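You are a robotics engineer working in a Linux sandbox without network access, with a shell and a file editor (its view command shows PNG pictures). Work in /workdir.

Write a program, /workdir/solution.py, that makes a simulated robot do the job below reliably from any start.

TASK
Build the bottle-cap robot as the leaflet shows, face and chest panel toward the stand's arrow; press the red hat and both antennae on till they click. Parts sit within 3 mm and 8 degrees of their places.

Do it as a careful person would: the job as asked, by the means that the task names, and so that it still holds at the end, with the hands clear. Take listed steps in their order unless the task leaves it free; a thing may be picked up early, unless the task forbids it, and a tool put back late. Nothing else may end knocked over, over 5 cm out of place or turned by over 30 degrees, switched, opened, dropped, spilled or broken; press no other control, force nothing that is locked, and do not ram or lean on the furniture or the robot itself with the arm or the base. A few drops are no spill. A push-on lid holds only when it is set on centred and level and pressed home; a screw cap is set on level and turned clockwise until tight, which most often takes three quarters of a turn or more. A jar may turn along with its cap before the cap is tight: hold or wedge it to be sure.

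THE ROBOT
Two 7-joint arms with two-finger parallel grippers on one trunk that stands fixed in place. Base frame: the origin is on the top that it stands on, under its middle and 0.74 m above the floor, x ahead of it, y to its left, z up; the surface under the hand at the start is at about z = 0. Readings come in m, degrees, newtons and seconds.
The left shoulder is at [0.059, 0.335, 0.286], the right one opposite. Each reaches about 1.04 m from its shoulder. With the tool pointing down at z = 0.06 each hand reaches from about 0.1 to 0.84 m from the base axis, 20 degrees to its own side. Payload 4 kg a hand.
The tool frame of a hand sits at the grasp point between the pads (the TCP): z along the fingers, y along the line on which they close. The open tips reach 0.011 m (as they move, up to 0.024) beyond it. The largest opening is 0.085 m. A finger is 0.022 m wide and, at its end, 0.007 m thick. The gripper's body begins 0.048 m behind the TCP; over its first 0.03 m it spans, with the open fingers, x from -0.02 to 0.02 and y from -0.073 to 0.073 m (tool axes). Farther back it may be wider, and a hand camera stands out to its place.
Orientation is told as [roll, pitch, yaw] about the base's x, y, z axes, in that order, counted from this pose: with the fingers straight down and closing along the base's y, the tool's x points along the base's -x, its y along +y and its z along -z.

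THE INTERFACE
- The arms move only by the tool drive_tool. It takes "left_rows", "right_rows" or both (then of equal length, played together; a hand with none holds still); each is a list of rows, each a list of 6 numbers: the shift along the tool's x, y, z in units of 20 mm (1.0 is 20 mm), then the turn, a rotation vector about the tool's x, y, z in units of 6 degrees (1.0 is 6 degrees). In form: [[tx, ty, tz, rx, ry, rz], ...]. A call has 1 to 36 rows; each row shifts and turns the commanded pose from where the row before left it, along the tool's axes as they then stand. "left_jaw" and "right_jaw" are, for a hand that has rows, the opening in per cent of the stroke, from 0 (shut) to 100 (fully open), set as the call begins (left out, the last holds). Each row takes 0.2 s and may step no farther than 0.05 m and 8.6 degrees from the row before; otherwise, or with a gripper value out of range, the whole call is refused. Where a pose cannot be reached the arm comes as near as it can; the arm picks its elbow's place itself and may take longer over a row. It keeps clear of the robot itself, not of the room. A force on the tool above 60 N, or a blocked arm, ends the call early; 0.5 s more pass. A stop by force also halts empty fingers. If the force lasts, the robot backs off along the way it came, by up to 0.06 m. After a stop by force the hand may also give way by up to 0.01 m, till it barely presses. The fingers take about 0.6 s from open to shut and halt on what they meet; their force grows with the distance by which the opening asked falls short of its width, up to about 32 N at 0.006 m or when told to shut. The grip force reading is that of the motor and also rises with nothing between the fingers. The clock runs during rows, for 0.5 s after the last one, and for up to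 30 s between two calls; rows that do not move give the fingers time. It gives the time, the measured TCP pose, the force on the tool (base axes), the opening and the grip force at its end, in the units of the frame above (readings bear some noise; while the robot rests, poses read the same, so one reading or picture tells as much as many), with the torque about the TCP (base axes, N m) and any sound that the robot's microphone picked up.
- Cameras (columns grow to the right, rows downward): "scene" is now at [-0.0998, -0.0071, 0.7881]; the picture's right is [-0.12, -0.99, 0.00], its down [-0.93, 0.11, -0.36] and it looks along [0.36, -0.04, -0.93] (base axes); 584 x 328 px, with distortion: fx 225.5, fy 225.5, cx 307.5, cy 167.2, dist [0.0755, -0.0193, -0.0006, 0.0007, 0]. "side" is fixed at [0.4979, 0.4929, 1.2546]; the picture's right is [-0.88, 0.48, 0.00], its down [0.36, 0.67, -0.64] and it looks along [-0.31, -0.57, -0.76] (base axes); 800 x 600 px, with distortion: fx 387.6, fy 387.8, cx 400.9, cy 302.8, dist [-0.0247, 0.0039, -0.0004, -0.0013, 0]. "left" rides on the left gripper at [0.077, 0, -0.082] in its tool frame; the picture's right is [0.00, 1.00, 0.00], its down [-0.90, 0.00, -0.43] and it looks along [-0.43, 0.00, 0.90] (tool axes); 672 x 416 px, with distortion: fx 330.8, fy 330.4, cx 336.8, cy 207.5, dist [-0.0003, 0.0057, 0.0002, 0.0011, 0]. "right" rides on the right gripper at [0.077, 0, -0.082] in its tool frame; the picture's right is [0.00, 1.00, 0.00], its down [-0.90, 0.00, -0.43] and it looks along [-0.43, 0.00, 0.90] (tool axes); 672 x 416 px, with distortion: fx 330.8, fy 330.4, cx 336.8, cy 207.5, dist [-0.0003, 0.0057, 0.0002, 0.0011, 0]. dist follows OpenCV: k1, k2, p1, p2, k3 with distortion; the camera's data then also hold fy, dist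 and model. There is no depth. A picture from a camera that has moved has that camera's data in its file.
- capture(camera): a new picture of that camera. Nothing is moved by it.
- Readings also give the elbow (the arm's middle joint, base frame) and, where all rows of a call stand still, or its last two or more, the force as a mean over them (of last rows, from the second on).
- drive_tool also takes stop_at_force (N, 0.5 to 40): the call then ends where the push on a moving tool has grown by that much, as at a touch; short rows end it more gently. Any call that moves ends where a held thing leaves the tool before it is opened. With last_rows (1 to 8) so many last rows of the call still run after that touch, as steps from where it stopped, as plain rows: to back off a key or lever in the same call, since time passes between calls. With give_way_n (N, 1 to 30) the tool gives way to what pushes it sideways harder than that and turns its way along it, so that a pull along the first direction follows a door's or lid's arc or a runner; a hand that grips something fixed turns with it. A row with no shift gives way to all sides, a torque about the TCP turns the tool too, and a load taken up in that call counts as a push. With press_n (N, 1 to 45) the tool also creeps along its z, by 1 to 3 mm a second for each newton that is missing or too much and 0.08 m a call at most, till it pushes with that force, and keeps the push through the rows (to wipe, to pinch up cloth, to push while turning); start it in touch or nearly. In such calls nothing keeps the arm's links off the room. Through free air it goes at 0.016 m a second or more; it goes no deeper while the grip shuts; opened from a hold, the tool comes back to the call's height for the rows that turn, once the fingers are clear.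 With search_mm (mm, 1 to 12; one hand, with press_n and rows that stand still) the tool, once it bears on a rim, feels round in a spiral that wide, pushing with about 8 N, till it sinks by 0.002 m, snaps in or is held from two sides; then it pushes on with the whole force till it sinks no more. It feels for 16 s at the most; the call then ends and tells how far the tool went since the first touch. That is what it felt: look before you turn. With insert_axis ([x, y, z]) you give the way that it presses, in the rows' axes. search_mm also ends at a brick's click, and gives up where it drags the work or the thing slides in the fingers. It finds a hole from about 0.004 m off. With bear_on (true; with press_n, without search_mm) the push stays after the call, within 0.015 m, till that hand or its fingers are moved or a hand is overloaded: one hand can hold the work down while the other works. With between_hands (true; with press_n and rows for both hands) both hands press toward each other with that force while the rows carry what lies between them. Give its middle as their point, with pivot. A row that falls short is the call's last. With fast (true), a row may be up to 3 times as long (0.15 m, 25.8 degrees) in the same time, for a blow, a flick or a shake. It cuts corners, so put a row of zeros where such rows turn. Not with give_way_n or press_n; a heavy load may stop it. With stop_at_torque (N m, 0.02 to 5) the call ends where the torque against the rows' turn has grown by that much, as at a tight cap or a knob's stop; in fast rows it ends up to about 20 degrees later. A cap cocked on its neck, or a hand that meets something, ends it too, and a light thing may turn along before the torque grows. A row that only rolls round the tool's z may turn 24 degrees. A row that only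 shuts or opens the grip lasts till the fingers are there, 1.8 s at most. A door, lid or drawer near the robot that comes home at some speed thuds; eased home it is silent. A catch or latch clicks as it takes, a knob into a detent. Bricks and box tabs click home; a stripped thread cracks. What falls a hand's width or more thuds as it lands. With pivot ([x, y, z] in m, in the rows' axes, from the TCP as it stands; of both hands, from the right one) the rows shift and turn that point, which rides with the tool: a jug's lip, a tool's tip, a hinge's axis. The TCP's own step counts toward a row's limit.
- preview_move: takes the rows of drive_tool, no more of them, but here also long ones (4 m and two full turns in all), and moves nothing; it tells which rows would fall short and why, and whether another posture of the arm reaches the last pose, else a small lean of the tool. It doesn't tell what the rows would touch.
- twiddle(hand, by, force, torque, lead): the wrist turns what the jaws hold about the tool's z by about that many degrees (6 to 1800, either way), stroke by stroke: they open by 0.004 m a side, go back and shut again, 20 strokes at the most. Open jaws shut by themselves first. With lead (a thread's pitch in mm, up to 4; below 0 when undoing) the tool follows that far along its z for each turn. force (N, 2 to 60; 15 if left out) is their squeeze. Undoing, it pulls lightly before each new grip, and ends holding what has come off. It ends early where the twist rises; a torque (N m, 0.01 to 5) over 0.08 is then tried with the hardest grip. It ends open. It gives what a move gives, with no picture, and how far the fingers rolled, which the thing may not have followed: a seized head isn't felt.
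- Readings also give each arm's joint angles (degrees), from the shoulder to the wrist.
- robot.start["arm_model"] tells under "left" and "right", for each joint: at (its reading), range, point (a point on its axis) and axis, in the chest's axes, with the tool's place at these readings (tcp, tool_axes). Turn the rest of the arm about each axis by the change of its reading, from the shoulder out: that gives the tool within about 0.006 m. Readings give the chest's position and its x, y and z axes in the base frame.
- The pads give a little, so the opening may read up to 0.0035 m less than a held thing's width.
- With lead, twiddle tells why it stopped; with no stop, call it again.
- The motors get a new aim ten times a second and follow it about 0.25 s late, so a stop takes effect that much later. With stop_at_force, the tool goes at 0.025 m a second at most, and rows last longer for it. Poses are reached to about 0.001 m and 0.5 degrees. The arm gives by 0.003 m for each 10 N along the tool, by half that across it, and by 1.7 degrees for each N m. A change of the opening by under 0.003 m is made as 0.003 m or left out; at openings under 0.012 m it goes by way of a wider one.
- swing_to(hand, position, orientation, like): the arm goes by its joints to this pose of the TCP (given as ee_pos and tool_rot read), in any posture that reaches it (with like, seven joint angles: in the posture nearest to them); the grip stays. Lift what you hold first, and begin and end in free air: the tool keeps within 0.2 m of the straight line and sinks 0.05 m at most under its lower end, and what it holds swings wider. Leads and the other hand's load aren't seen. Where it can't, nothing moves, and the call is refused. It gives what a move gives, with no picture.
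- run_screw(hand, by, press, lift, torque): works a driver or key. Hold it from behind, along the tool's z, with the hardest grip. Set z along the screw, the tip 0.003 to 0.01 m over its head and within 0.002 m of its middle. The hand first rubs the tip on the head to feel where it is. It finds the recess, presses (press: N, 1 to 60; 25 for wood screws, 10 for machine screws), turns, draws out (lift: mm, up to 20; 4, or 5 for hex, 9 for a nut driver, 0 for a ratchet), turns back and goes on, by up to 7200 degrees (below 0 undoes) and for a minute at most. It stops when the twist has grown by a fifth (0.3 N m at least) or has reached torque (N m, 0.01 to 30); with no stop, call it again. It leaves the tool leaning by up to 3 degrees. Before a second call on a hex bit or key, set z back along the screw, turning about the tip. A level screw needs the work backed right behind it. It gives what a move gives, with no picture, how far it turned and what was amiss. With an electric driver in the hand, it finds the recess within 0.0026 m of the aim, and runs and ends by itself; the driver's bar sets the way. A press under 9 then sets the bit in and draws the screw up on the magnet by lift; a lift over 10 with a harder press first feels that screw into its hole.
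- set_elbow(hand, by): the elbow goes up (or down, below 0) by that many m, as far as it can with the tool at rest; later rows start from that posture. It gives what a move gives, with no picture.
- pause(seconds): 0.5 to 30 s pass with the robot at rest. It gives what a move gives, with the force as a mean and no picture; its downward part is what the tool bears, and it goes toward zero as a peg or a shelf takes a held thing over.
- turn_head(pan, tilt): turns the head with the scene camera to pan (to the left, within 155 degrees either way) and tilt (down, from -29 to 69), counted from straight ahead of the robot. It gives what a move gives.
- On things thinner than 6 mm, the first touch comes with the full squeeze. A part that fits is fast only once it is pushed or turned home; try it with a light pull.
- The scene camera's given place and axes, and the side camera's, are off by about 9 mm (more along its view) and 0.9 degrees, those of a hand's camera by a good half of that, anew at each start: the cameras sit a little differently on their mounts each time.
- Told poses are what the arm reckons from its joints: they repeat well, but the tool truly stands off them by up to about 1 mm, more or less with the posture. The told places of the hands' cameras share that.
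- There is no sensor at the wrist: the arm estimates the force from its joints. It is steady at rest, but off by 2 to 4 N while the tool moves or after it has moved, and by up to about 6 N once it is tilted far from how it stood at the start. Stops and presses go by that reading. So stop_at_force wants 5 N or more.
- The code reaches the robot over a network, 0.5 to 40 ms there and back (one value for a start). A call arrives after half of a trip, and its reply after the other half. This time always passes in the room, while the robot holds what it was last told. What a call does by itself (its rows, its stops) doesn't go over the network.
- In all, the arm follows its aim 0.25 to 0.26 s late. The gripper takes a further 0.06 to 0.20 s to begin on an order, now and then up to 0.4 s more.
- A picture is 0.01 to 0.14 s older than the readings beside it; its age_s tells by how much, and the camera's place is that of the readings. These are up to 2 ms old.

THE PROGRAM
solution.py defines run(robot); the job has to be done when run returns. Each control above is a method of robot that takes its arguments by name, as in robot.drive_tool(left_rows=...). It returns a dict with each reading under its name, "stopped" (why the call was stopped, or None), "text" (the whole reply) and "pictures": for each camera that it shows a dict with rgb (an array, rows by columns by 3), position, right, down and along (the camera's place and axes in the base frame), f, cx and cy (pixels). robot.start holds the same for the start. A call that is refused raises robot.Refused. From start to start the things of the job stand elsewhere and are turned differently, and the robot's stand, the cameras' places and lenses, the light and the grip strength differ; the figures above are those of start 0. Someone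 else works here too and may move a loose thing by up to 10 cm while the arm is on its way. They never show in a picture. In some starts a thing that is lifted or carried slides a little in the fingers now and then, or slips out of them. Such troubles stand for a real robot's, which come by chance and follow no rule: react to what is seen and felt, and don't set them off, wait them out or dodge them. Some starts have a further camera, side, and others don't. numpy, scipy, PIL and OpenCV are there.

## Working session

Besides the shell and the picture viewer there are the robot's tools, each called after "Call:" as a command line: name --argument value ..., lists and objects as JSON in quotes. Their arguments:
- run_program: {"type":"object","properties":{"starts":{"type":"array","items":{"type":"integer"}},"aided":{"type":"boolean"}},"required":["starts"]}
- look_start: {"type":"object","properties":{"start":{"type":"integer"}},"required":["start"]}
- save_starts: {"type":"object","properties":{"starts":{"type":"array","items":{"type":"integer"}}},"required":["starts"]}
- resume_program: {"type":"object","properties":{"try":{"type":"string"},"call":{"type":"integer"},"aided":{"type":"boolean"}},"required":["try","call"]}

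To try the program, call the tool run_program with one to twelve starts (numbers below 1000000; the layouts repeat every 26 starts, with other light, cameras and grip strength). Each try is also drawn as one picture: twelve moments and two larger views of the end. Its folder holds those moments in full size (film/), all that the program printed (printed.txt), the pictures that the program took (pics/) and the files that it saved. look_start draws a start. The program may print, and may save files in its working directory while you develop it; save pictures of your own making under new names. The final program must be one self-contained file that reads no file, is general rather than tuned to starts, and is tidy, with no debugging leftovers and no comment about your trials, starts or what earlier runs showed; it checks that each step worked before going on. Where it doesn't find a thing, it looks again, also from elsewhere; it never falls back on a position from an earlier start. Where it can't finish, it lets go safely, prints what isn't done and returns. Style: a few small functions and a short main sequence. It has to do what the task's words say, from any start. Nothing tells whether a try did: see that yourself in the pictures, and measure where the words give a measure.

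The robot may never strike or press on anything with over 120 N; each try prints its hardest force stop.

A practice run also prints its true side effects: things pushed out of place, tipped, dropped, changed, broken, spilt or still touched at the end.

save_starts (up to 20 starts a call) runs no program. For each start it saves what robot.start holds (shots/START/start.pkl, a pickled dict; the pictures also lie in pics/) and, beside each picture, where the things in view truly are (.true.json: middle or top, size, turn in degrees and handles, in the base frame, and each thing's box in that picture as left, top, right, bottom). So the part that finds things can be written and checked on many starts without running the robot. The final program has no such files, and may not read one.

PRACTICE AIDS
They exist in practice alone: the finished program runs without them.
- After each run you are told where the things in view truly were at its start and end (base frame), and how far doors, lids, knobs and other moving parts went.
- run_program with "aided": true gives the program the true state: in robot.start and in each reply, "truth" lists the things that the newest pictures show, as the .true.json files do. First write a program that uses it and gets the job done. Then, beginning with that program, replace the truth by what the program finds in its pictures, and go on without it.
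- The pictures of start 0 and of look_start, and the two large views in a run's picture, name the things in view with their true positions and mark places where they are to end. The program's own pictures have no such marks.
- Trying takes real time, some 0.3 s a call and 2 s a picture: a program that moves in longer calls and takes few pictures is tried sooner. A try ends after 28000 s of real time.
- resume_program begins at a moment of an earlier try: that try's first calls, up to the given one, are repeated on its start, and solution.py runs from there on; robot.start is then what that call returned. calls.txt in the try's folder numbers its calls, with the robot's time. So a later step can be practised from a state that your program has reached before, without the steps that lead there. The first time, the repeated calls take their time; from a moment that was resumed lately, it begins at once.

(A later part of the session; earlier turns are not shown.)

```bash
cd /workdir && cat src/e_bench.py src/f_plan.py
```

```text
# ---------------------------------------------------------------- the workplace

WALL = blank(slab(100, 1800, 0, 900, x=50), pitch=200)
BASE = blank(lathe((56, 0), (56, 340), sides=16))
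POLE = blank(np.vstack([slab(100, 100, 0, 1, x=-30), slab(100, 120, 850, 851, x=-100)]), pitch=20)
RIM_AND_BLOCKS = blank(*[slab(306, 4, 0, 14, y=y) for y in (-106, 106)], *[slab(4, 216, 0, 14, x=x) for x in (-151, 151)], *BLOCKS, pitch=4)
LEAFLET = blank(np.array([[x, y, z] for x in (-360, 260) for y, z in ((128, 0), (224, 275), (380, 275), (380, 0))]), pitch=25)
VIAS = list(product([(10, 95, 70), (-5, 115, 50), (20, 65, 80), (0, 95, 20)], (0.5, 0, 1), (0.5, 0, 1)))   # arm drawn in, and how far turned


def around_tray(pose):
    """The tray's rim and blocks, and the leaflet and the wall behind it."""
    if pose[0, 1] < 0:
        pose = pose @ turn('z', 180)
    pose = shift(*pose[:3, 3]) @ turn('z', np.degrees(np.arctan2(pose[1, 0], pose[0, 0])))
    return [Placed(RIM_AND_BLOCKS, pose), Placed(LEAFLET, pose), Placed(WALL, shift(pose[0, 3] + 375))]


def side_wall(y):
    return Placed(WALL, shift(y=y) @ turn('z', 90))


def apart(a, b):
    return norm(a.middle - b.middle) > 10 and clearance([a], [b], 1) > -3


def bottom(shapes):
    return min(shape.low[2] for shape in shapes)


class Bench:
    """What stands where, and how the arms get about among it and look at it."""

    def __init__(self, robot):
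        self.arms = [Arm(robot, 'right'), Arm(robot, 'left')]
        self.loose, self.built, self.scenery = [], [], []
        self.trunk = [Placed(BASE, shift(*arm.shoulder[:2])) for arm in self.arms] + [Placed(POLE, shift())]
        left = self.arms[1]
        self.wall = side_wall(max(450, *[shape.high[1] + 30 for shape in left.bulk(left.joints, 85)]))
        self.ceiling = 280   # what hasn't been seen may reach this high
        self.last_seen, self.failed = {}, []

    def things(self, but=None):
        return [thing for thing in self.loose + self.built + self.scenery + self.trunk if thing is not but]

    def other(self, arm):
        return self.arms[arm is self.arms[0]]

    def obstacles(self, arm, but=None, parked=True):
        other = self.other(arm)
        return [*self.things(but), self.wall, *other.bulk(PARKED if parked else other.joints, 85)]

    def room(self, arm, joints, obstacles):
        """The free space round the forearm, the hand and what it holds."""
        shapes = arm.bulk(joints, arm.opening)[:-1]
        shapes += arm.burden(shapes[0].pose)
        return min(clearance(shapes, obstacles, 16, 0), bottom(shapes) - self.ceiling + 10)

    def use(self, arm):
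        """Parks the other arm, high and out of the way."""
        other = self.other(arm)
        if abs(other.joints - PARKED).max() > 5:
            self.go(other, other.frames(PARKED)[-1])
        return arm

    def least_room(self, arm, path, obstacles, enough):
        """The least room along a path of joint angles; the search ends when it is no more than enough."""
        least = np.inf
        for first, last in zip(path, path[1:]):
            for joints in np.linspace(first, last, 3 + int(max(abs(last - first) / (2, 2, 3, 2, 4, 4, 8)))):
                least = min(least, self.room(arm, joints, obstacles))
                if least <= enough:
                    return least
        return least

    def column(self, arm, tool, obstacles):
        """A tool pose and the ones straight above it that the arm is free to rise to, each with its room."""
        column = [(self.room(arm, arm.solve(tool), obstacles), tool)]
        for higher in (raised(tool, lift) for lift in np.arange(15, 460 - tool[2, 3], 15)):
            room = self.room(arm, arm.solve(higher), obstacles)
            if arm.strain(higher) == np.inf or room < 2 <= column[-1][0]:
                break
            column.append((room, higher))
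        return column

    def route(self, arm, starts, ends, obstacles):
        """The lowest of the starts and ends between which a swing is clear, and its joint angles."""
        best, lowest = (-np.inf,), min(starts[0][2, 3], ends[0][2, 3])
        for level, via in chain(product(np.arange(0, 460, 25) + lowest, [None]), product((lowest + 50, 200, 300), VIAS)):
            start, end = (next((tool for tool in tools if tool[2, 3] > level - 1), tools[-1]) for tools in (starts, ends))
            path = [arm.joints if start is arm.tool else arm.solve(start), arm.solve(end)]
            if via:
                drawn_in, bearing, wrist = via
                path.insert(1, path[0] + (path[1] - path[0]) * (bearing, 0, 1, 0, wrist, 0, 0.5))
                path[1][1::2] = drawn_in
            least = self.least_room(arm, path, obstacles, best[0])
            if least > best[0]:
                best = least, start, path[1:], end
            if best[0] > (8 if via else 15):
                break
        if best[0] < 2:
            raise Snag(f'the {arm.side} arm has no free way')
        return best[1:]

    def go(self, arm, goal):
        """Moves the tool to a pose, straight if that is short and clear, else over the top."""
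        obstacles = self.obstacles(arm, parked=False)
        way, rotation = goal[:3, 3] - arm.tool[:3, 3], between(arm.tool, goal)
        line = [shift(*way * part) @ arm.tool @ twist([0, 0, 0, *rotation * part]) for part in np.linspace(0, 1, 12)[1:]]
        if norm(way) > 180 or norm(rotation) > 12 or any(arm.strain(t) == np.inf or self.room(arm, arm.solve(t), obstacles) < 4 for t in line):
            starts, ends = ([tool for _, tool in self.column(arm, pose, obstacles)] for pose in (arm.tool, goal))
            start, path, end = self.route(arm, starts, ends, obstacles)
            if start is not arm.tool:
                arm.push(start, 120)
                _, path, end = self.route(arm, [arm.tool], ends, obstacles)
            for joints in path:
                arm.swing(joints)
            if end is goal:
                return
        arm.glide(goal)

    def rise(self, arm):
        """Goes straight up till the hand and what it holds are free."""
        column = self.column(arm, arm.tool, self.obstacles(arm))
        tool = next((tool for room, tool in column if room > 12), column[-1][1])
        if tool is not arm.tool:
            arm.push(tool, 60)

    def look_from(self, arm, options):
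        """A picture from the cheapest of the (cost, tool pose) options that is free, as a list."""
        obstacles = self.obstacles(arm)
        for cost, tool in by_cost((cost + arm.strain(tool), tool) for cost, tool in options):
            if cost < np.inf and self.room(arm, arm.solve(tool), obstacles) > 10:
                self.go(self.use(arm), tool)
                return [arm.look()]
        return []

    def view(self, arm, target, distance, yaw):
        """A picture of a point; at yaw 180 the camera looks toward its own shoulder."""
        bearing = np.degrees(np.arctan2(*(target[:2] - arm.shoulder[:2])[::-1]))
        options = []
        for swivel, lean, way, scale in product((0, -25, 25), (0, 15, 30), range(0, 360, 60), (1, 1.15, 1.4)):
            tool = turn('z', bearing + yaw + swivel) @ turn('ZYZ', (way, lean, -way)) @ DOWN
            tool[:3, 3] = target - apply(tool @ arm.mount, (0, 0, distance * scale))
            options.append((abs(swivel) / 30 + lean / 20 + 4 * (scale - 1), tool))
        return self.look_from(arm, options)

    def circle(self, arm, target, distance, yaws=(300, 180, 60)):
        return [shot for yaw in yaws for shot in self.view(arm, target, distance, yaw)]

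    def nearest(self, point):
        """The arms, the one nearer to a point first."""
        return sorted(self.arms, key=lambda arm: norm(arm.shoulder - point))

    def peek(self, arm, tool, side):
        """A picture past the fingers, from beside a tool pose, of what lies ahead of it."""
        return self.look_from(arm, [(lift / 40 + abs(back - 50) / 30 + abs(aside - 35) / 25, raised(tool @ shift(-back, side * aside, -25), lift))
                                    for lift, back, aside in product((0, 15, 30, 50, 80, 120), (50, 25, 0), (35, 15))])

    def inspect(self, arm, tool):
        """Pictures from both sides of a tool pose, and then from the pose itself."""
        shots = self.peek(arm, tool, 1) + self.peek(arm, tool, -1)
        self.go(arm, tool)
        return shots + [arm.look()]

    def base(self, step):
        return next(thing for thing in self.built if thing.kind is step.base)

    def seat(self, step):
        return self.base(step).pose @ step.seat

    def move_built(self, first, pose):
        """Gives a built thing a new pose; those set on after it go along."""
        move = pose @ self.built[first].back
        self.built[first:] = [Thing(thing.kind, move @ thing.pose) for thing in self.built[first:]]

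    def locate(self, shots):
        """Follows the stand, the body and the head in pictures; gives the kinds that were seen."""
        seen = []
        for index, kind in enumerate(thing.kind for thing in self.built):
            if kind in PLAY:
                others = self.things(self.built[index])
                pose = fit(kind.shape, self.built[index].pose, shots, np.array(PLAY[kind]), others, (12, 8, 5, 3, 2, 2))
                if confirmed(support(kind.shape, pose, shots, others)):
                    self.move_built(index, pose)
                    seen.append(kind)
        return seen

    def missing(self, kind):
        held = [arm.held for arm in self.arms if arm.held]
        return sum(step.kind is kind for step in STEPS) - sum(thing.kind is kind for thing in self.loose + self.built + held)

    def review(self, shots, wanted=None):
        """Brings the tray and the loose parts up to date with pictures, and looks in them for missing parts."""
        found, others = [], self.loose + self.built
        tray = fit(TRAY.shape, self.scenery[0].pose, shots, np.array([2, 2, 0.5, 0.01, 0.01, 0.5]), others)
        if confirmed(support(TRAY.shape, tray, shots, others), 2):
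            self.scenery = around_tray(tray)
        for thing in list(self.loose):
            shape, others = thing.shape, self.things(thing)
            pose = fit(shape, thing.pose, shots, doubt_at_rest(thing.pose), others, (12, 8, 5, 3, 2))
            lengths = support(shape, pose, shots, others)
            in_view = sum(shot.shows(thing.skin, others).mean() > 0.7 for shot in shots)
            if in_view > 1 or (in_view and not confirmed(lengths)):
                self.loose.remove(thing)
                self.last_seen[thing.kind] = thing.middle
                if confirmed(lengths, 2):
                    found.append((evidence(lengths), Thing(thing.kind, pose)))
        self.admit(found + (detect(wanted, shots, [t for t in self.things() if t.shape is not wanted.shape]) if wanted else []))
        for kind in PARTS:
            if self.missing(kind):
                self.admit(detect(kind, shots, self.things()))

    def admit(self, found):
        """Takes in things by the weight of their evidence, unless their place or number is taken."""
        for _, thing in sorted(found, key=lambda pair: -pair[0]):
            outside = all(fixed.distance([thing.middle], 1) > 0 for fixed in self.scenery)
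            if self.missing(thing.kind) and outside and all(apart(thing, other) for other in self.loose + self.built):
                self.loose.append(thing)

    def sweep(self, near):
        """Pairs of pictures of ever farther places, starting near a point."""
        places = [near, *[np.array([x, y, 10]) for x in (110, 260, 410) for y in range(-620, 500, 160)]]
        for place in sorted(places, key=lambda place: norm(place - near)):
            for arm in self.nearest(place):
                shots = [] if self.other(arm).held else self.circle(arm, place, 330, (220, 140, 60))
                if len(shots) > 1:
                    yield shots
                    break

    def find(self, kind, more=0):
        """The loose parts of a kind; they are searched for if none is known, or if more are wanted."""
        def known():
            return [thing for thing in self.loose if thing.kind is kind]
        sweep, wanted = self.sweep(self.last_seen.get(kind, self.scenery[0].middle)), max(1, len(known()) + more)
        while len(known()) < wanted:
            shots = next(sweep, None)
            if not shots:
                raise Lost(f'no {"further " * bool(known())}{kind.name} is to be seen')
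            self.review(shots)
        return known()

    def sight(self, kind, shots):
        """The best sighting of the stand or the tray in any one picture."""
        for shots in chain([shots], self.sweep(np.array([300, -200, 10]))):
            found = [pair for shot in shots for pair in detect(kind, [shot], times=1)]
            if found:
                return max(found, key=lambda pair: pair[0])[1]
        raise Lost(f'the {kind.name} is not to be seen')

    def relocate(self):
        """Finds the stand again, with all that is on it."""
        self.move_built(0, self.sight(STAND, []).pose)

    def survey(self):
        """Looks over the table with both hands, and calibrates their cameras on the stand."""
        for arm in self.arms:
            arm.push(raised(arm.tool, max(0, self.ceiling + 30 - arm.tool[2, 3])), 120)
        shots = []
        for arm, bearings in zip(self.arms[::-1], ((0, -30, -60), (60, 30, 0, -35, -70))):
            for bearing in bearings:
                shots += self.view(arm, apply(shift(*arm.shoulder[:2]) @ turn('z', bearing), (270, 0, 0)), 420, 180)
        self.built = [self.sight(STAND, shots)]
        self.scenery = around_tray(self.sight(TRAY, shots).pose)
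        self.ceiling = 140
        for arm in self.arms:
            close = self.circle(arm, apply(self.built[0].pose, (0, 0, 20)), 270, (320, 250, 180, 110, 40))
            sightings = [(shot, found[0][1].pose) for shot in close for found in [detect(STAND, [shot], times=1)] if found]
            if len(sightings) < 3:
                raise Lost('the stand is not to be seen from near')
            self.built = [Thing(STAND, calibrate(arm, sightings))]
            shots += close
        tray = self.sight(TRAY, shots).pose
        self.scenery = around_tray(fit(TRAY.shape, tray, shots, doubt_at_rest(tray)))
        self.review(shots)
        self.wall = side_wall(max([450] + [thing.middle[1] + 190 for thing in self.loose]))
        for kind in PARTS:
            self.find(kind, self.missing(kind))
        self.ceiling = 14


# ---------------------------------------------------------------- choosing grips

Hold = namedtuple('Hold', 'cost tool opening')
Plan = namedtuple('Plan', 'cost thing arm grip take put')
NO_HOLD, NO_PLAN = Hold(np.inf, None, None), Plan(np.inf, *[None] * 5)
FAIR_COST = 9


def by_cost(options):
    return sorted(options, key=lambda option: option[0])


def spins(kind, pose):
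    """(cost, pose) pairs for the turns of a part about its axis that leave it the same."""
    if not kind.round:
        return [(0, pose)]
    if abs(pose[2, 2]) > 0.9:
        return [(0, pose @ turn('z', angle)) for angle in range(0, 360, 15)]
    down = np.degrees(np.arctan2(-pose[2, 1], -pose[2, 0]))
    return [(abs(angle) / 15, pose @ turn('z', down + angle)) for angle in range(-45, 46, 15)]


def best_hold(bench, arm, grip, places, floor, but=None, limit=np.inf):
    """The best way to have a grip on a part at one of the (cost, pose) places, coming from above."""
    options, obstacles = [], bench.obstacles(arm, but)
    for cost, pose in places:
        tool = pose @ grip.pose
        if cost < limit and tool[2, 2] < 0.1 and bottom(hand(tool, grip.width)) > floor + 0.3:
            cost += max(arm.strain(raised(tool, lift)) for lift in (0, 40, 90))
            cost += poor_view(tool)
            cost += 2 * sum(norm(tool[:3, 3] - t[:3, 3]) < 20 and norm(between(tool, t)) < 20 for t in bench.failed)
            options += [Hold(cost + extra, tool, grip.width + slack) for slack, extra in ((14, 0), (8, 0.7), (4, 2))]
    best = NO_HOLD
    for option in by_cost(options):
        if option.cost >= min(best.cost, limit):
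            break
        room = clearance(hand(option.tool, option.opening) + hand(option.tool, grip.width)[:1], obstacles, 6, 0.5)
        if room > 0.5:
            best = by_cost([best, option._replace(cost=option.cost + (6 - room) ** 2 / 10)])[0]
    return best


def takes(bench, thing, grips, limit=np.inf):
    """The ways to take a part, as plans that still lack its setting down."""
    plans = []
    for grip, arm in product(grips, bench.arms):
        cost = grip.cost + norm(thing.middle - arm.shoulder) / 300
        take = best_hold(bench, arm, grip, spins(thing.kind, thing.pose), thing.low[2], thing, limit - cost)
        if take.cost < np.inf:
            plans.append(Plan(cost + take.cost, thing, arm, grip, take, None))
    return plans


def best_plan(bench, plans, places, floor=0):
    """The best of the plans, completed by setting the part at one of the places."""
    best = NO_PLAN
    for plan in by_cost(plans):
        if plan.cost < best.cost:
            put = best_hold(bench, plan.arm, plan.grip, places, floor, plan.thing, best.cost - plan.cost)
            best = by_cost([best, plan._replace(cost=plan.cost + put.cost, put=put)])[0]
    return best


def seats(step, seat):
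    return [(drop / 10, pose) for drop in step.drops for _, pose in spins(step.kind, raised(seat, drop))]


def clear_spots(bench, thing):
    """The part, laid at free places on the tray in all directions."""
    kind, tray = thing.kind, bench.scenery[0].pose
    rest = shift(*-apply(kind.rests[0], kind.shape.middle)[:2], 4) @ kind.rests[0]
    for y, x, yaw in product((20, 50), (-40, 30, -100, 100), range(0, 360, 45)):
        there = Thing(kind, tray @ shift(x, y) @ turn('z', yaw) @ rest)
        if clearance([there], bench.things(thing)) > 15:
            yield there


def way_round(bench, thing, places):
    """A plan to lay a part down where it can be taken well; its cost includes setting it on from there."""
    kind, best = thing.kind, NO_PLAN
    plans = by_cost(takes(bench, thing, [*kind.grips, *kind.rescues]))[:8]
    for there in clear_spots(bench, thing):
        plan = best_plan(bench, plans, spins(kind, raised(there.pose, 1)), 4)
        if plan.cost < np.inf:
            after = best_plan(bench, takes(bench, there, kind.grips, 4), places).cost
            best = by_cost([best, plan._replace(cost=min(after, 12) + plan.cost / 2 + 1)])[0]
            if best.cost < FAIR_COST:
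                break
    return best


def way_out(bench, thing):
    """How to drag a part to where it can be taken: (cost, arm, first tool pose, stroke, the part afterwards)."""
    kind, others, best = thing.kind, bench.things(), (np.inf,)
    top, axis = thing.skin[thing.skin[:, 2] > thing.high[2] - 1].mean(0), unit(thing.pose[:3, 2] * (1, 1, 0))
    top[2], snug = thing.high[2], min(clearance([thing], others), 0)
    for length, bearing in product((10, 18), range(0, 360, 20)):
        way = apply(turn('z', bearing), (length, 0, 0))
        path = [Thing(kind, shift(*way * part) @ thing.pose) for part in (0.3, 0.6, 1)]
        rolled = (way - axis * (way @ axis)) * (kind.round and abs(thing.pose[2, 2]) < 0.9)
        if clearance(path, others) < snug - 0.5:
            continue
        after = min([plan.cost for plan in takes(bench, path[-1], [*kind.grips, *kind.rescues], 9)], default=20 - clearance(path[-1:], others, 10))
        for arm, grip in product(bench.arms, POKES):
            first = shift(*top - rolled / 2) @ turn('z', bearing)
            holds = [best_hold(bench, arm, grip, [(0, shift(*(way + rolled) * part) @ first)], 0) for part in (0, 0.5, 1)]
            best = by_cost([best, (after + max(hold.cost for hold in holds) / 2 + norm(rolled) / 6, arm, holds[0].tool, way + rolled, path[-1])])[0]
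    return best
```

```bash
cd /workdir && cat src/g_job.py src/z_dev.py; cat build.sh lg.sh
```

```text
# ---------------------------------------------------------------- the work

TAPS = [[(0, 0)], *[[(radius * np.cos(a), radius * np.sin(a)) for a in np.arange(6) * np.pi / 3 + radius] for radius in (1.3, 2.5)]]
SLIDES = [np.array([x, 0, z, 0, roll, 0]) for x, z, roll in product((0, -5, 5), (0, -5, 5), (0, -15, 15))]
GRIP_PLAY = np.array([0.3, 0.6, 0.3, 0.3, 0.8, 0.3])


def grip_of(arm):
    return Grip(arm.held.back, arm.width, 0)


def look_closely(bench, arm, thing, shots):
    """The part as fresh pictures show it; the last of them must not tell against it."""
    bench.review(shots, thing.kind)
    for found in bench.loose:
        if found.kind is thing.kind and alike(found, thing):
            borne, due = support(found.shape, found.pose, shots[-1:], bench.things(found))[0]
            if borne > 0.3 * due - 4:
                return found
            bench.loose.remove(found)
    raise Snag(f'the {thing.kind.name} is not where it was')


def take(bench, plan):
    """Picks a part up, after a close look at it."""
    arm, kind, grip = bench.use(plan.arm), plan.thing.kind, plan.grip
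    arm.jaws(plan.take.opening)
    height = plan.thing.high[2] + 12 - bottom(hand(plan.take.tool, grip.width))
    faces = [] if kind.round else bench.circle(arm, plan.thing.middle, 260)
    thing = look_closely(bench, arm, plan.thing, faces + bench.inspect(arm, raised(plan.take.tool, height)))
    places = [(cost + norm(between(pose @ grip.pose, arm.tool)) / 15, pose) for cost, pose in spins(kind, thing.pose)]
    hold = best_hold(bench, arm, grip, places, thing.low[2], thing)
    if hold.cost == np.inf:
        raise Snag(f'there is no room to take the {kind.name} that way')
    if hold.opening != plan.take.opening:
        arm.jaws(hold.opening)
    bench.go(arm, raised(hold.tool, height))
    bench.failed.append(hold.tool)
    if arm.feel(hold.tool) > 3:
        raise Snag(f'the fingers met something on the way to the {kind.name}')
    arm.jaws(0)
    if abs(arm.opening - grip.width) > 3:
        arm.jaws(hold.opening)
        raise Snag(f'the fingers did not close on the {kind.name}')
    bench.failed.pop()
    bench.loose.remove(thing)
    arm.held, arm.width = Thing(kind, inv(grip.pose)), arm.opening
    bench.rise(arm)


def lay_down(bench, arm, put=None):
    """Puts the held part down on the tray."""
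    kind = arm.held.kind
    holds = (best_hold(bench, arm, grip_of(arm), spins(kind, raised(there.pose, 1)), 4) for there in clear_spots(bench, arm.held))
    put = put or next((hold for hold in holds if hold.cost < np.inf), None)
    if not put:
        raise Lost(f'there is no room to put the {kind.name} down')
    bench.go(arm, raised(put.tool, 30))
    arm.feel(put.tool)
    bench.loose += arm.burden(arm.tool)
    arm.jaws(put.opening)
    bench.rise(arm)


def drag(bench, thing):
    """Drags a part out of a tight spot, under the tips of the shut fingers."""
    arm = bench.nearest(thing.middle)[0]
    thing = look_closely(bench, arm, thing, bench.circle(arm, thing.middle, 190))
    bench.loose.remove(thing)
    cost, *way = way_out(bench, thing)
    bench.loose.append(thing)
    if cost == np.inf:
        raise Lost(f'the {thing.kind.name} lies where the fingers cannot get at it')
    arm, tool, stroke, bench.loose[-1] = way
    bench.go(bench.use(arm), raised(tool, 30))
    arm.jaws(0)
    arm.feel(raised(tool, -6))
    arm.push(shift(*stroke) @ raised(arm.tool, -2), 10)
    bench.rise(arm)


def fetch(bench, step):
    """Gets a part into a hand, in a grip that can set it on; gives the arm."""
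    for _ in range(6):
        things, places = bench.find(step.kind), seats(step, bench.seat(step))
        plan = best_plan(bench, [plan for thing in things for plan in takes(bench, thing, step.kind.grips)], places)
        detour = by_cost(way_round(bench, thing, places) for thing in things)[0] if plan.cost > FAIR_COST else NO_PLAN
        if plan.cost < detour.cost:
            take(bench, plan)
            return plan.arm
        if detour.cost == np.inf:
            drag(bench, things[0])
        else:
            take(bench, detour)
            lay_down(bench, detour.arm, detour.put)
    raise Lost(f'the {step.kind.name} does not come to lie well')


def measure_held(arm, shots):
    """Finds how the part lies in the fingers; it may have slid."""
    shots, kind, found = [shot.in_hand() for shot in shots], arm.held.kind, []
    pads = shift(z=fingertip(arm.width) - 6)
    for slide in SLIDES:
        pose = fit(kind.shape, pads @ twist(slide) @ inv(pads) @ arm.held.pose, shots, GRIP_PLAY, (), (12, 8, 5, 3, 2, 2))
        borne, due = support(kind.shape, pose, shots).sum(0)
        if borne > 0.3 * due:
            found.append((-borne * (1 if slide.any() else 1.25), pose))
        if borne > 0.6 * due and not slide.any():
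            break
    if not found:
        raise Snag(f'the {kind.name} is not to be made out in the fingers')
    arm.held = Thing(kind, by_cost(found)[0][1])


def over_seat(bench, arm, step):
    """The tool pose that would have the held part in its seat, spun no more than need be."""
    seat = bench.seat(step)
    if step.kind.round:
        now = inv(seat) @ arm.tool @ arm.held.pose
        seat = seat @ turn('z', np.degrees(np.arctan2(now[1, 0] - now[0, 1], now[0, 0] + now[1, 1])))
    return seat @ arm.held.back


def thread(bench, arm, step, above):
    """Gets the held part started on its dowel or in its hole; gives the tool pose that would seat it."""
    entry = step.entry - step.seat[2, 3]
    for taps in TAPS:
        shots = bench.inspect(arm, above)
        if step.base not in bench.locate(shots):
            bench.relocate()
            raise Snag(f'the {step.base.name} is not where it was')
        measure_held(arm, shots)
        home = over_seat(bench, arm, step)
        bench.go(arm, raised(home, entry + 10))
        for x, y in taps:
            arm.glide(shift(x, y, entry + 3) @ home, 25)
            if arm.push(shift(x, y, entry - 6) @ home, 12, stop_at_force=14) < 3.5:
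                return shift(x, y) @ home
            arm.glide(shift(x, y, entry + 3) @ home, 25)
        above = raised(home, entry + 14)
    raise Snag(f'the {step.kind.name} does not go on')


def press(arm, force):
    """Bears down in small steps, staying over the same spot, till there is a click or the force is reached."""
    spot = arm.tool
    while not arm.clicked and arm.load < force and spot[2, 3] - arm.aim[2, 3] < force:
        arm.push(shift(*spot[:2, 3] - arm.tool[:2, 3], -2) @ arm.aim, 10)
    arm.push(raised(spot, arm.tool[2, 3] - spot[2, 3]), 20)


def press_top(bench, step):
    """Presses a part home with the tips of the shut fingers; gives the arm."""
    places = spins(step.kind, raised(bench.seat(step), step.kind.shape.high[2] + 8))
    holds = [(best_hold(bench, arm, POKES[0], places, 0), arm) for arm in bench.arms]
    hold, arm = min(holds, key=lambda pair: pair[0].cost)
    bench.go(bench.use(arm), raised(hold.tool, 30))
    arm.jaws(0)
    arm.clicked = False
    arm.feel(raised(hold.tool, -9))
    press(arm, 50)
    arm.glide(raised(hold.tool, 20), 60)
    arm.jaws(60)
    if not arm.clicked:
        raise Snag(f'the {step.kind.name} does not click')
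    return arm


def set_on(bench, step):
    """Fetches a part, sets it in its place and lets go; gives the arm."""
    arm = next((arm for arm in bench.arms if arm.held), None) or fetch(bench, step)
    hold = best_hold(bench, arm, grip_of(arm), seats(step, bench.seat(step)), 0)
    if hold.cost == np.inf:
        lay_down(bench, arm)
        raise Snag(f'the {step.kind.name} cannot be set on as it is held')
    drop = (inv(bench.seat(step)) @ hold.tool @ arm.held.pose)[2, 3]
    height = step.entry - step.seat[2, 3] + 14
    arm.clicked = False
    home = thread(bench, arm, step, raised(hold.tool, height - drop))
    if step.clicks:
        press(arm, 20)
    else:
        arm.feel(raised(home, drop))
    arm.jaws(hold.opening)
    arm.push(raised(home, height), 60)
    return arm


def in_place(bench, step, shots, thing=None):
    """Whether pictures show a part in its seat."""
    shape, seat, others = step.kind.shape, bench.seat(step), bench.things(thing)
    pose = fit(shape, seat, shots, np.array([2, 2, 1, 1, 1, 5]), others)
    off, lean = norm(apply(pose, shape.middle) - apply(seat, shape.middle)), norm(between(seat, pose)[:2])
    borne, due = support(shape, pose, shots, others).sum(0)
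    return borne > 0.3 * due + 3 and off < 3 and lean < 8


def sits(bench, arm, step):
    """Looks whether the part has come to sit; if need be, from more sides."""
    shots = [arm.look()] + bench.peek(arm, arm.tool, 1)
    for yaw in (180, 90, 270, None):
        bench.locate(shots)
        if in_place(bench, step, shots):
            return True
        shots += bench.view(arm, bench.seat(step)[:3, 3], 200, yaw) if yaw else []
    bench.last_seen[step.kind] = bench.built[0].middle
    return False


def persist(action, bench, *details):
    """Tries something again where it goes wrong, the hands drawn back in between."""
    for _ in range(8):
        try:
            return action(bench, *details)
        except Snag as snag:
            reason = snag
            for arm in bench.arms:
                bench.rise(arm)
    raise Lost(reason)


def do(bench, step):
    """One step of the leaflet."""
    for _ in range(4):
        arm = persist(set_on, bench, step)
        if persist(sits, bench, arm, step):
            if not step.clicks or arm.clicked or persist(sits, bench, persist(press_top, bench, step), step):
                bench.built.append(Thing(step.kind, bench.seat(step)))
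                return
    raise Lost(f'the {step.kind.name} does not stay in its place')


def square_head(bench):
    """Turns the head, which is free on its dowel, till it faces the way of the arrow."""
    head = next(thing for thing in bench.built if thing.kind is HEAD)
    error = between(head.pose, bench.built[0].pose)[2]
    if abs(error) > 4:
        options = [(best_hold(bench, arm, grip, [(grip.cost, head.pose)], 0, head), arm) for arm, grip in product(bench.arms, HEAD.grips)]
        hold, arm = min(options, key=lambda pair: pair[0].cost)
        bench.use(arm).jaws(hold.opening)
        bench.go(arm, raised(hold.tool, 70))
        if arm.feel(hold.tool) < 3:
            arm.jaws(0)
            arm.glide(head.pose @ turn('z', error) @ head.back @ arm.aim, 10)
            arm.jaws(hold.opening)
        bench.rise(arm)
        bench.locate(bench.circle(arm, head.middle, 220))
        raise Snag('the head does not face the way of the arrow')


def withdraw(bench):
    """Puts down what is still held and parks the arms."""
    for arm in bench.arms:
        bench.rise(arm)
        if arm.held:
            lay_down(bench, arm)
    for arm in bench.arms:
        bench.use(arm)


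def run(robot):
    bench = Bench(robot)
    try:
        bench.survey()
        for step in STEPS:
            do(bench, step)
        persist(square_head, bench)
    except (Snag, Lost) as reason:
        left_out = [step.kind.name for step in STEPS[max(0, len(bench.built) - 1):]]
        print(f'Not finished: {reason}. Parts not set on: {", ".join(left_out) or "none"}.')
    try:
        persist(withdraw, bench)
    except Lost as reason:
        print(f'The hands are not clear: {reason}.')


# ---- development only
import pickle as _pk, time as _tm, sys as _sys, traceback as _tb
np.set_printoptions(suppress=True, precision=2, linewidth=200)
_LOG = []; _ST = {'bench': None, 't': 0, 'calls': 0}
def _b(T, mid=(0, 0, 0)):
    v = T[:3, 0] if abs(T[2, 2]) > .9 else T[:3, 2]
    return '%s yaw %.1f tilt %.1f' % (apply(T, mid).round(1), np.degrees(np.arctan2(v[1], v[0])), np.degrees(np.arccos(np.clip(T[2, 2], -1, 1))))
_F = []
def _w(*a):
    if not _F: _F.append(open('log.txt', 'w'))
    print(*a, file=_F[0], flush=True)
def _p(*a): _w('[%d %.0fs #%d]' % (_ST['calls'], _ST['t'], len(_LOG)), *a)
def _dump(ts): return [(t.kind.name, t.pose.copy()) for t in ts]
def _wrap(owner, name, after=None, before=None):
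    old = getattr(owner, name) if not isinstance(owner, dict) else owner[name]
    def new(*a, **k):
        if before: before(*a, **k)
        r = old(*a, **k)
        if after: after(r, *a, **k)
        return r
    if isinstance(owner, dict): owner[name] = new
    else: setattr(owner, name, new)
def _shot(_, shot, picture, arm):
    b = _ST['bench']; shot.n = len(_LOG)
    pic = {k: v for k, v in picture.items() if k != 'rgb'}; pic['png'] = cv2.imencode('.png', picture['rgb'])[1]
    stack = [f.name for f in _tb.extract_stack() if f.name not in ('new', '_shot', '<listcomp>', 'look')][-5:]
    _LOG.append(dict(pic=pic, side=arm.side, tool=arm.tool.copy(), opening=arm.opening, mount=arm.mount.copy(), casts=list(arm.casts), call=_ST['calls'],
                     held=_dump([arm.held]) if arm.held else [], loose=_dump(b.loose), built=_dump(b.built), stack=stack))
_wrap(Shot, '__init__', _shot)
_wrap(Bench, '__init__', lambda r, b, *a: _ST.update(bench=b))
def _reviewed(r, b, shots, wanted=None):
    _p('review', [s.n for s in shots], wanted and wanted.name, 'missing', [k.name for k in PARTS if b.missing(k)], 'tray', _b(b.scenery[0].pose)[:32])
    for t in b.loose:
        if (not wanted and len(shots) > 9) or t.kind is wanted:
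            l = support(t.kind.shape, t.pose, shots, b.things(t)); _w('      ', t.kind.name, _b(t.pose, t.kind.shape.middle), 'sup %.2f/%.0f' % (l[:, 0].sum() / (l[:, 1].sum() + 1e-9), l[:, 1].sum()))
_wrap(Bench, 'review', _reviewed)
_wrap(globals(), 'calibrate', lambda r, arm, s: _p('calibrated', arm.side, len(s), arm.mount[:3, 3], 'stand', _b(r)))
_wrap(Bench, 'survey', lambda r, b: _p('tray', _b(b.scenery[0].pose)))
_wrap(Snag, '__init__', lambda r, e, *a: _p('SNAG', *a))
def _sup(shape, pose, shots, others=()):
    l = support(shape, pose, shots, others); return ' '.join('%.2f/%.0f' % (a / (b + 1e-9), b) for a, b in l)
def _located(r, b, shots):
    _p('locate', [s.n for s in shots], [k.name for k in r])
    for t in b.built:
        if t.kind in PLAY: _w('      ', t.kind.name, _b(t.pose), _sup(t.shape, t.pose, shots, b.things(t)))
_wrap(Bench, 'locate', _located)
def _rel(a, b): return '%s %s' % ((inv(a) @ b)[:3, 3].round(1), between(a, b).round(1))
def _held(r, arm, shots):
    m = arm.held.shape.middle; d = arm.held.pose @ inv(_ST['held'])
    _p('held moved', (apply(arm.held.pose, m) - apply(_ST['held'], m)).round(1), between(np.eye(4), d).round(1), _sup(arm.held.shape, arm.held.pose, [s.in_hand() for s in shots]))
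_wrap(globals(), 'measure_held', _held, lambda arm, shots: _ST.update(held=arm.held.pose))
_wrap(globals(), 'take', lambda r, b, plan: _p('taken, opening %.1f' % plan.arm.opening),
      lambda b, plan: _p('TAKE', plan.thing.kind.name, plan.arm.side, 'cost %.1f' % plan.cost, _b(plan.thing.pose, plan.thing.shape.middle), 'tilt %.0f/%.0f' % tuple(np.degrees(np.arccos(-t.tool[2, 2])) for t in (plan.take, plan.put)), 'w %.1f open %.1f' % (plan.grip.width, plan.take.opening)))
_wrap(globals(), 'way_out', lambda r, b, t: _p('DRAG', t.kind.name, _b(t.pose, t.shape.middle), r[0], r[3:4]))
_wrap(globals(), 'lay_down', None, lambda b, arm, put=None: _p('LAY DOWN'))
_wrap(globals(), 'do', None, lambda b, step: _p('==== STEP', len(b.built), step.kind.name))
_wrap(globals(), 'press', lambda r, arm, force: _p('pressed', arm.clicked, arm.tool[:3, 3]))
_wrap(Arm, 'push', lambda r, arm, tool, speed, **k: (k or speed == 10) and _p('  push short %.1f' % r, (arm.tool[:3, 3] - tool[:3, 3]).round(1), 'z %.1f load %.1f open %.1f' % (arm.tool[2, 3], arm.load, arm.opening)))
def _inplace(r, b, step, shots, thing=None):
    shape, seat, others = step.kind.shape, b.seat(step), b.things(thing)
    pose = fit(shape, seat, shots, np.array([2, 2, 1, 1, 1, 5]), others)
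    _p('in place', r, [s.n for s in shots], _rel(seat, pose), _sup(shape, pose, shots, others))
_wrap(globals(), 'in_place', _inplace)
class _Spy:
    def __init__(s, robot): s._r = robot; s.start = robot.start; s.Refused = robot.Refused; s.trace = []
    def __getattr__(s, name):
        def call(**k):
            r = getattr(s._r, name)(**k)
            _ST['calls'] += 1; _ST['t'] = r.get('time', _ST['t'])
            heard = [l for l in r['text'].split('\n') if l.startswith('heard')]
            if heard or r['stopped']: _p('   ', name, heard, r['stopped'])
            s.trace.append((name, k, {a: v for a, v in r.items() if a != 'pictures'}))
            return r
        return call
def _traced(job):
    def run(robot):
        spy = _Spy(robot); t = _tm.process_time()
        try: job(spy)
        except Exception: _w(_tb.format_exc()); print('EXCEPTION')
        _p('END cpu %.0f pictures %d' % (_tm.process_time() - t, len(_LOG)))
        _pk.dump(dict(shots=_LOG, trace=spy.trace, built=_dump(_ST['bench'].built), mounts={a.side: a.mount for a in _ST['bench'].arms}, scenery=[t.pose for t in _ST['bench'].scenery]), open('log.pkl', 'wb'))
    return run
#!/bin/bash
# build.sh [extra file]: development build
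cd /workdir; cat src/[a-y]_*.py src/z_dev.py $1 > solution.py; echo "run = _traced(run)" >> solution.py; python3 -m py_compile solution.py
#!/bin/bash
# lg.sh run from to : log lines of steps from..to
awk -v a=$2 -v b=${3:-$2} '/==== STEP/{s=$6} s>=a && s<=b' runs/$1/log.txt | cut -c1-${W:-150} | uniq
```

Call:
run_program --starts '[1,2,3,5,6,7]'

```text
start 1: the program ran to its end; ended at 1219 s after 791 calls; force stops 0; side effects: none; picture: runs/012_start1/film.png
truly, at the start (base frame, m): robot stand middle [0.336, -0.161, 0.051], turned -168.0 degrees; wide bottle cap middle [0.311, 0.013, 0.011], turned -112.0 degrees; blue leg piece middle [0.218, 0.044, 0.016], turned -112.0 degrees; orange leg piece middle [0.296, 0.24, 0.016], turned -112.0 degrees; robot arm middle [0.279, -0.3, 0.035], turned -90.0 degrees; wide bottle cap middle [0.341, 0.087, 0.011], turned -112.0 degrees; blue leg piece middle [0.27, 0.175, 0.016], turned -112.0 degrees; orange leg piece middle [0.244, 0.109, 0.016], turned -112.0 degrees; robot arm middle [0.287, -0.532, 0.014], turned -63.0 degrees; robot body middle [0.382, -0.353, 0.067], turned -90.0 degrees; bottle cap middle [0.374, 0.171, 0.01], turned -112.0 degrees; robot head middle [0.382, -0.5, 0.024], turned -90.0 degrees; antenna middle [0.322, -0.39, 0.01], turned 96.0 degrees; antenna middle [0.179, -0.397, 0.006], turned -85.0 degrees; toothpaste cap middle [0.165, -0.441, 0.009], turned 99.0 degrees; robot leaflet middle [0.602, -0.404, 0.133], turned -85.0 degrees
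truly, at the end (base frame, m): robot stand middle [0.339, -0.162, 0.051], turned -168.0 degrees; wide bottle cap middle [0.318, -0.167, 0.025], turned 42.0 degrees; blue leg piece middle [0.361, -0.158, 0.044], turned 171.0 degrees; orange leg piece middle [0.318, -0.167, 0.068], turned -129.0 degrees; robot arm middle [0.287, -0.174, 0.126], turned 115.0 degrees; wide bottle cap middle [0.361, -0.158, 0.025], turned -69.0 degrees; blue leg piece middle [0.318, -0.167, 0.044], turned -4.0 degrees; orange leg piece middle [0.361, -0.158, 0.068], turned 73.0 degrees; robot arm middle [0.391, -0.152, 0.126], turned 60.0 degrees; robot body middle [0.339, -0.163, 0.143], turned -168.0 degrees; bottle cap middle [0.34, -0.163, 0.151], turned 173.0 degrees; robot head middle [0.34, -0.164, 0.177], turned -169.0 degrees; antenna middle [0.361, -0.159, 0.209], turned -44.0 degrees; antenna middle [0.318, -0.168, 0.209], turned 151.0 degrees; toothpaste cap middle [0.339, -0.163, 0.206], turned 108.0 degrees

start 2: the program ran to its end; ended at 1091 s after 714 calls; force stops 0; side effects: none; picture: runs/012_start2/film.png
truly, at the start (base frame, m): robot stand middle [0.346, -0.179, 0.051], turned 165.0 degrees; wide bottle cap middle [0.357, 0.02, 0.011], turned -91.0 degrees; blue leg piece middle [0.259, 0.016, 0.016], turned -91.0 degrees; orange leg piece middle [0.262, 0.226, 0.016], turned -91.0 degrees; robot arm middle [0.279, -0.3, 0.035], turned -90.0 degrees; wide bottle cap middle [0.358, 0.1, 0.011], turned -91.0 degrees; blue leg piece middle [0.261, 0.156, 0.016], turned -91.0 degrees; orange leg piece middle [0.26, 0.086, 0.016], turned -91.0 degrees; robot arm middle [0.242, -0.381, 0.014], turned 13.0 degrees; robot body middle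 [0.382, -0.353, 0.067], turned -90.0 degrees; bottle cap middle [0.36, 0.19, 0.01], turned -91.0 degrees; robot head middle [0.382, -0.5, 0.024], turned -90.0 degrees; antenna middle [0.321, -0.359, 0.01], turned -168.0 degrees; antenna middle [0.183, -0.47, 0.006], turned -53.0 degrees; toothpaste cap middle [0.288, -0.543, 0.013], turned -43.0 degrees; robot leaflet middle [0.625, -0.454, 0.133], turned -88.0 degrees
truly, at the end (base frame, m): robot stand middle [0.349, -0.182, 0.051], turned 165.0 degrees; wide bottle cap middle [0.328, -0.176, 0.025], turned -165.0 degrees; blue leg piece middle [0.371, -0.188, 0.044], turned 64.0 degrees; orange leg piece middle [0.328, -0.176, 0.068], turned 151.0 degrees; robot arm middle [0.4, -0.196, 0.126], turned -152.0 degrees; wide bottle cap middle [0.371, -0.188, 0.025], turned -106.0 degrees; blue leg piece middle [0.329, -0.176, 0.044], turned 31.0 degrees; robot arm middle [0.298, -0.169, 0.126], turned 29.0 degrees; robot body middle [0.35, -0.182, 0.143], turned 165.0 degrees; bottle cap middle [0.35, -0.181, 0.151], turned -147.0 degrees; robot head middle [0.35, -0.181, 0.177], turned 166.0 degrees; antenna middle [0.329, -0.176, 0.209], turned 126.0 degrees; antenna middle [0.372, -0.187, 0.209], turned -57.0 degrees; toothpaste cap middle [0.35, -0.182, 0.206], turned 40.0 degrees

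start 3: the program ran to its end; ended at 914 s after 600 calls; force stops 0; side effects: none; picture: runs/012_start3/film.png
truly, at the start (base frame, m): robot stand middle [0.269, -0.198, 0.051], turned 35.0 degrees; wide bottle cap middle [0.295, -0.028, 0.011], turned -93.0 degrees; blue leg piece middle [0.197, -0.028, 0.016], turned -93.0 degrees; orange leg piece middle [0.207, 0.181, 0.016], turned -93.0 degrees; robot arm middle [0.229, -0.35, 0.035], turned -90.0 degrees; wide bottle cap middle [0.299, 0.052, 0.011], turned -93.0 degrees; blue leg piece middle [0.204, 0.111, 0.016], turned -93.0 degrees; orange leg piece middle [0.201, 0.041, 0.016], turned -93.0 degrees; robot arm middle [0.088, -0.457, 0.01], turned -146.0 degrees; robot body middle [0.332, -0.403, 0.067], turned -90.0 degrees; bottle cap middle [0.303, 0.142, 0.01], turned -93.0 degrees; robot head middle [0.332, -0.55, 0.024], turned -90.0 degrees; antenna middle [0.262, -0.56, 0.01], turned 66.0 degrees; antenna middle [0.259, -0.437, 0.01], turned -62.0 degrees; toothpaste cap middle [0.261, -0.499, 0.013], turned 61.0 degrees; teal painting t-shirt middle [0.513, -0.08, 0.037], its own corners (two of the hem, then the upper outer ends) [[0.433, -0.079, 0.002], [0.507, -0.068, 0.001], [0.562, -0.173, 0.001], [0.459, 0.003, 0.001]], the middle of its top edge [0.597, -0.093, 0.005], 19% lying open
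truly, at the end (base frame, m): robot stand middle [0.266, -0.198, 0.051], turned 35.0 degrees; wide bottle cap middle [0.284, -0.185, 0.025], turned 138.0 degrees; blue leg piece middle [0.248, -0.209, 0.044], turned -60.0 degrees; orange leg piece middle [0.284, -0.185, 0.068], turned 18.0 degrees; robot arm middle [0.225, -0.227, 0.126], turned -65.0 degrees; wide bottle cap middle [0.248, -0.21, 0.025], turned -86.0 degrees; blue leg piece middle [0.284, -0.185, 0.044], turned 30.0 degrees; robot arm middle [0.31, -0.168, 0.126], turned 9.0 degrees; robot body middle [0.267, -0.197, 0.143], turned 35.0 degrees; bottle cap middle [0.268, -0.197, 0.151], turned 177.0 degrees; robot head middle [0.268, -0.197, 0.177], turned 35.0 degrees; antenna middle [0.303, -0.365, 0.01], turned 135.0 degrees; antenna middle [0.26, -0.437, 0.01], turned -62.0 degrees; toothpaste cap middle [0.267, -0.197, 0.206], turned -85.0 degrees
Not finished: the left arm has no free way. Parts not set on: antenna, antenna.

start 5: the program ran to its end; ended at 999 s after 610 calls; force stops 0; side effects: none; picture: runs/012_start5/film.png
truly, at the start (base frame, m): robot stand middle [0.324, 0.041, 0.051], turned 161.0 degrees; wide bottle cap middle [0.287, 0.179, 0.011], turned -96.0 degrees; blue leg piece middle [0.189, 0.184, 0.016], turned -96.0 degrees; orange leg piece middle [0.211, 0.393, 0.016], turned -96.0 degrees; robot arm middle [0.229, -0.15, 0.035], turned -90.0 degrees; wide bottle cap middle [0.296, 0.259, 0.011], turned -96.0 degrees; blue leg piece middle [0.204, 0.323, 0.016], turned -96.0 degrees; orange leg piece middle [0.197, 0.254, 0.016], turned -96.0 degrees; robot arm middle [0.099, -0.231, 0.01], turned -158.0 degrees; robot body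 middle [0.332, -0.203, 0.067], turned -90.0 degrees; bottle cap middle [0.305, 0.348, 0.01], turned -96.0 degrees; robot head middle [0.332, -0.35, 0.024], turned -90.0 degrees; antenna middle [0.253, -0.38, 0.01], turned -133.0 degrees; antenna middle [0.189, -0.306, 0.01], turned 154.0 degrees; toothpaste cap middle [0.191, -0.364, 0.013], turned 63.0 degrees; robot leaflet middle [0.508, -0.283, 0.133], turned -89.0 degrees
truly, at the end (base frame, m): robot stand middle [0.325, 0.04, 0.051], turned 161.0 degrees; robot arm middle [0.274, 0.057, 0.126], turned -50.0 degrees; wide bottle cap middle [0.304, 0.046, 0.025], turned -26.0 degrees; blue leg piece middle [0.305, 0.046, 0.044], turned 94.0 degrees; robot body middle [0.325, 0.039, 0.143], turned 161.0 degrees; robot head middle [0.325, 0.039, 0.177], turned -19.0 degrees; antenna middle [0.303, -0.224, 0.01], turned 0.0 degrees; antenna middle [0.189, -0.306, 0.01], turned 154.0 degrees; toothpaste cap middle [0.325, 0.039, 0.206], turned 37.0 degrees
Not finished: the left arm has no free way. Parts not set on: antenna, antenna.

start 6: the program ran to its end; ended at 870 s after 578 calls; force stops 0; side effects: none; picture: runs/012_start6/film.png
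truly, at the start (base frame, m): robot stand middle [0.284, -0.183, 0.051], turned 166.0 degrees; wide bottle cap middle [0.328, -0.005, 0.011], turned -92.0 degrees; blue leg piece middle [0.23, -0.007, 0.016], turned -92.0 degrees; orange leg piece middle [0.237, 0.203, 0.016], turned -92.0 degrees; robot arm middle [0.246, -0.36, 0.035], turned -96.0 degrees; wide bottle cap middle [0.331, 0.075, 0.011], turned -92.0 degrees; blue leg piece middle [0.234, 0.133, 0.016], turned -92.0 degrees; orange leg piece middle [0.232, 0.063, 0.016], turned -92.0 degrees; robot body middle [0.342, -0.424, 0.067], turned -96.0 degrees; bottle cap middle [0.334, 0.165, 0.01], turned -92.0 degrees; robot head middle [0.326, -0.57, 0.024], turned -96.0 degrees; toothpaste cap middle [0.263, -0.494, 0.013], turned 77.0 degrees; robot leaflet middle [0.538, -0.521, 0.133], turned -88.0 degrees; teal painting t-shirt middle [0.513, -0.079, 0.037], its own corners (two of the hem, then the upper outer ends) [[0.433, -0.078, 0.002], [0.507, -0.068, 0.001], [0.562, -0.173, 0.001], [0.459, 0.004, 0.001]], the middle of its top edge [0.597, -0.093, 0.005], 19% lying open; beige parts tray middle [0.287, -0.48, 0.014], turned -96.0 degrees; grey parts tray middle [0.283, 0.096, 0.007], turned -92.0 degrees
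truly, at the end (base frame, m): robot stand middle [0.286, -0.185, 0.051], turned 165.0 degrees; wide bottle cap middle [0.265, -0.18, 0.025], turned -134.0 degrees; robot arm middle [0.338, -0.199, 0.126], turned -50.0 degrees; wide bottle cap middle [0.307, -0.192, 0.025], turned -104.0 degrees; robot arm middle [0.234, -0.172, 0.126], turned 63.0 degrees; robot body middle [0.286, -0.186, 0.143], turned 166.0 degrees; robot head middle [0.287, -0.186, 0.177], turned 166.0 degrees; antenna middle [0.258, -0.596, 0.01], turned -40.0 degrees; toothpaste cap middle [0.286, -0.186, 0.206], turned 44.0 degrees
Not finished: the antenna lies where the fingers cannot get at it. Parts not set on: antenna, antenna.

start 7: the program ran to its end; ended at 714 s after 441 calls; force stops 0; side effects: none; picture: runs/012_start7/film.png
truly, at the start (base frame, m): robot stand middle [0.298, 0.049, 0.051], turned 146.0 degrees; wide bottle cap middle [0.339, 0.191, 0.011], turned -92.0 degrees; blue leg piece middle [0.241, 0.189, 0.016], turned -92.0 degrees; orange leg piece middle [0.247, 0.398, 0.016], turned -92.0 degrees; robot arm middle [0.239, -0.169, 0.035], turned -93.0 degrees; wide bottle cap middle [0.341, 0.271, 0.011], turned -92.0 degrees; blue leg piece middle [0.245, 0.328, 0.016], turned -92.0 degrees; orange leg piece middle [0.243, 0.259, 0.016], turned -92.0 degrees; robot arm middle [0.265, -0.415, 0.014], turned 89.0 degrees; robot body middle [0.339, -0.228, 0.067], turned -93.0 degrees; bottle cap middle [0.344, 0.361, 0.01], turned -92.0 degrees; robot head middle [0.331, -0.374, 0.024], turned -93.0 degrees; antenna middle [0.274, -0.329, 0.01], turned -93.0 degrees; antenna middle [0.204, -0.349, 0.01], turned -33.0 degrees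; toothpaste cap middle [0.263, -0.272, 0.013], turned 44.0 degrees; robot leaflet middle [0.531, -0.225, 0.133], turned -89.0 degrees
truly, at the end (base frame, m): robot stand middle [0.298, 0.048, 0.051], turned 146.0 degrees; wide bottle cap middle [0.317, 0.035, 0.025], turned -144.0 degrees; robot arm middle [0.342, 0.018, 0.126], turned -112.0 degrees; wide bottle cap middle [0.28, 0.06, 0.025], turned 171.0 degrees; blue leg piece middle [0.28, 0.06, 0.044], turned -44.0 degrees; robot arm middle [0.309, -0.249, 0.014], turned 2.0 degrees; robot body middle [0.298, 0.048, 0.143], turned 146.0 degrees; bottle cap middle [0.344, 0.361, 0.01], turned -92.0 degrees; robot head middle [0.331, -0.374, 0.024], turned -93.0 degrees; antenna middle [0.274, -0.329, 0.01], turned -93.0 degrees; antenna middle [0.204, -0.349, 0.01], turned -33.0 degrees; toothpaste cap middle [0.263, -0.271, 0.013], turned 44.0 degrees
Not finished: the right arm has no free way. Parts not set on: arm, neck cap, head, hat, antenna, antenna.
```

```bash
cd /workdir && for r in 1 2 3 5 6 7; do echo "== $r"; grep -E 'SNAG|DRAG|LAY|EXC|END' runs/012_start$r/log.txt | cut -c1-170; done
```

```text
== 1
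[344 547s #80] SNAG the arm slipped out of the fingers
[360 575s #83] LAY DOWN
[430 698s #97] SNAG the arm is not where it was
[448 720s #100] LAY DOWN
[642 996s #137] LAY DOWN
[705 1088s #148] LAY DOWN
[789 1211s #161] SNAG the head does not face the way of the arrow
[791 1219s #161] END cpu 95 pictures 161
== 2
[378 582s #88] SNAG there is no room to take the arm that way
[394 610s #91] LAY DOWN
[639 955s #139] SNAG the antenna is not where it was
[712 1083s #153] SNAG the head does not face the way of the arrow
[714 1091s #153] END cpu 70 pictures 153
== 3
[375 548s #88] LAY DOWN
[565 829s #126] LAY DOWN
[591 872s #129] SNAG the left arm has no free way
[591 872s #129] SNAG the left arm has no free way
[591 872s #129] SNAG the left arm has no free way
[591 872s #129] SNAG the left arm has no free way
[591 872s #129] SNAG the left arm has no free way
[591 872s #129] SNAG the left arm has no free way
[591 872s #129] SNAG the left arm has no free way
[591 872s #129] SNAG the left arm has no free way
[591 872s #129] LAY DOWN
[600 914s #129] END cpu 103 pictures 129
== 5
[344 583s #80] SNAG the arm is not where it was
[441 728s #101] SNAG the neck cap is not where it was
[499 821s #115] SNAG the head is not where it was
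[601 970s #136] SNAG the left arm has no free way
[601 970s #136] SNAG the left arm has no free way
[601 970s #136] SNAG the left arm has no free way
[601 970s #136] SNAG the left arm has no free way
[601 970s #136] SNAG the left arm has no free way
[601 970s #136] SNAG the left arm has no free way
[601 970s #136] SNAG the left arm has no free way
[601 970s #136] SNAG the left arm has no free way
[601 970s #136] LAY DOWN
[610 999s #136] END cpu 83 pictures 136
== 6
[564 832s #125] SNAG the antenna is not where it was
[574 858s #128] DRAG antenna [ 194.  -468.1    8.7] yaw -73.7 tilt 90.5 inf ()
[577 870s #128] END cpu 68 pictures 128
== 7
[185 301s #45] SNAG the blue leg piece is not where it was
[405 627s #91] LAY DOWN
[433 673s #94] SNAG the right arm has no free way
[433 673s #94] SNAG the right arm has no free way
[433 673s #94] SNAG the right arm has no free way
[433 673s #94] SNAG the right arm has no free way
[433 673s #94] SNAG the right arm has no free way
[433 673s #94] SNAG the right arm has no free way
[433 673s #94] SNAG the right arm has no free way
[433 673s #94] SNAG the right arm has no free way
[433 673s #94] LAY DOWN
[441 714s #94] END cpu 73 pictures 94
```

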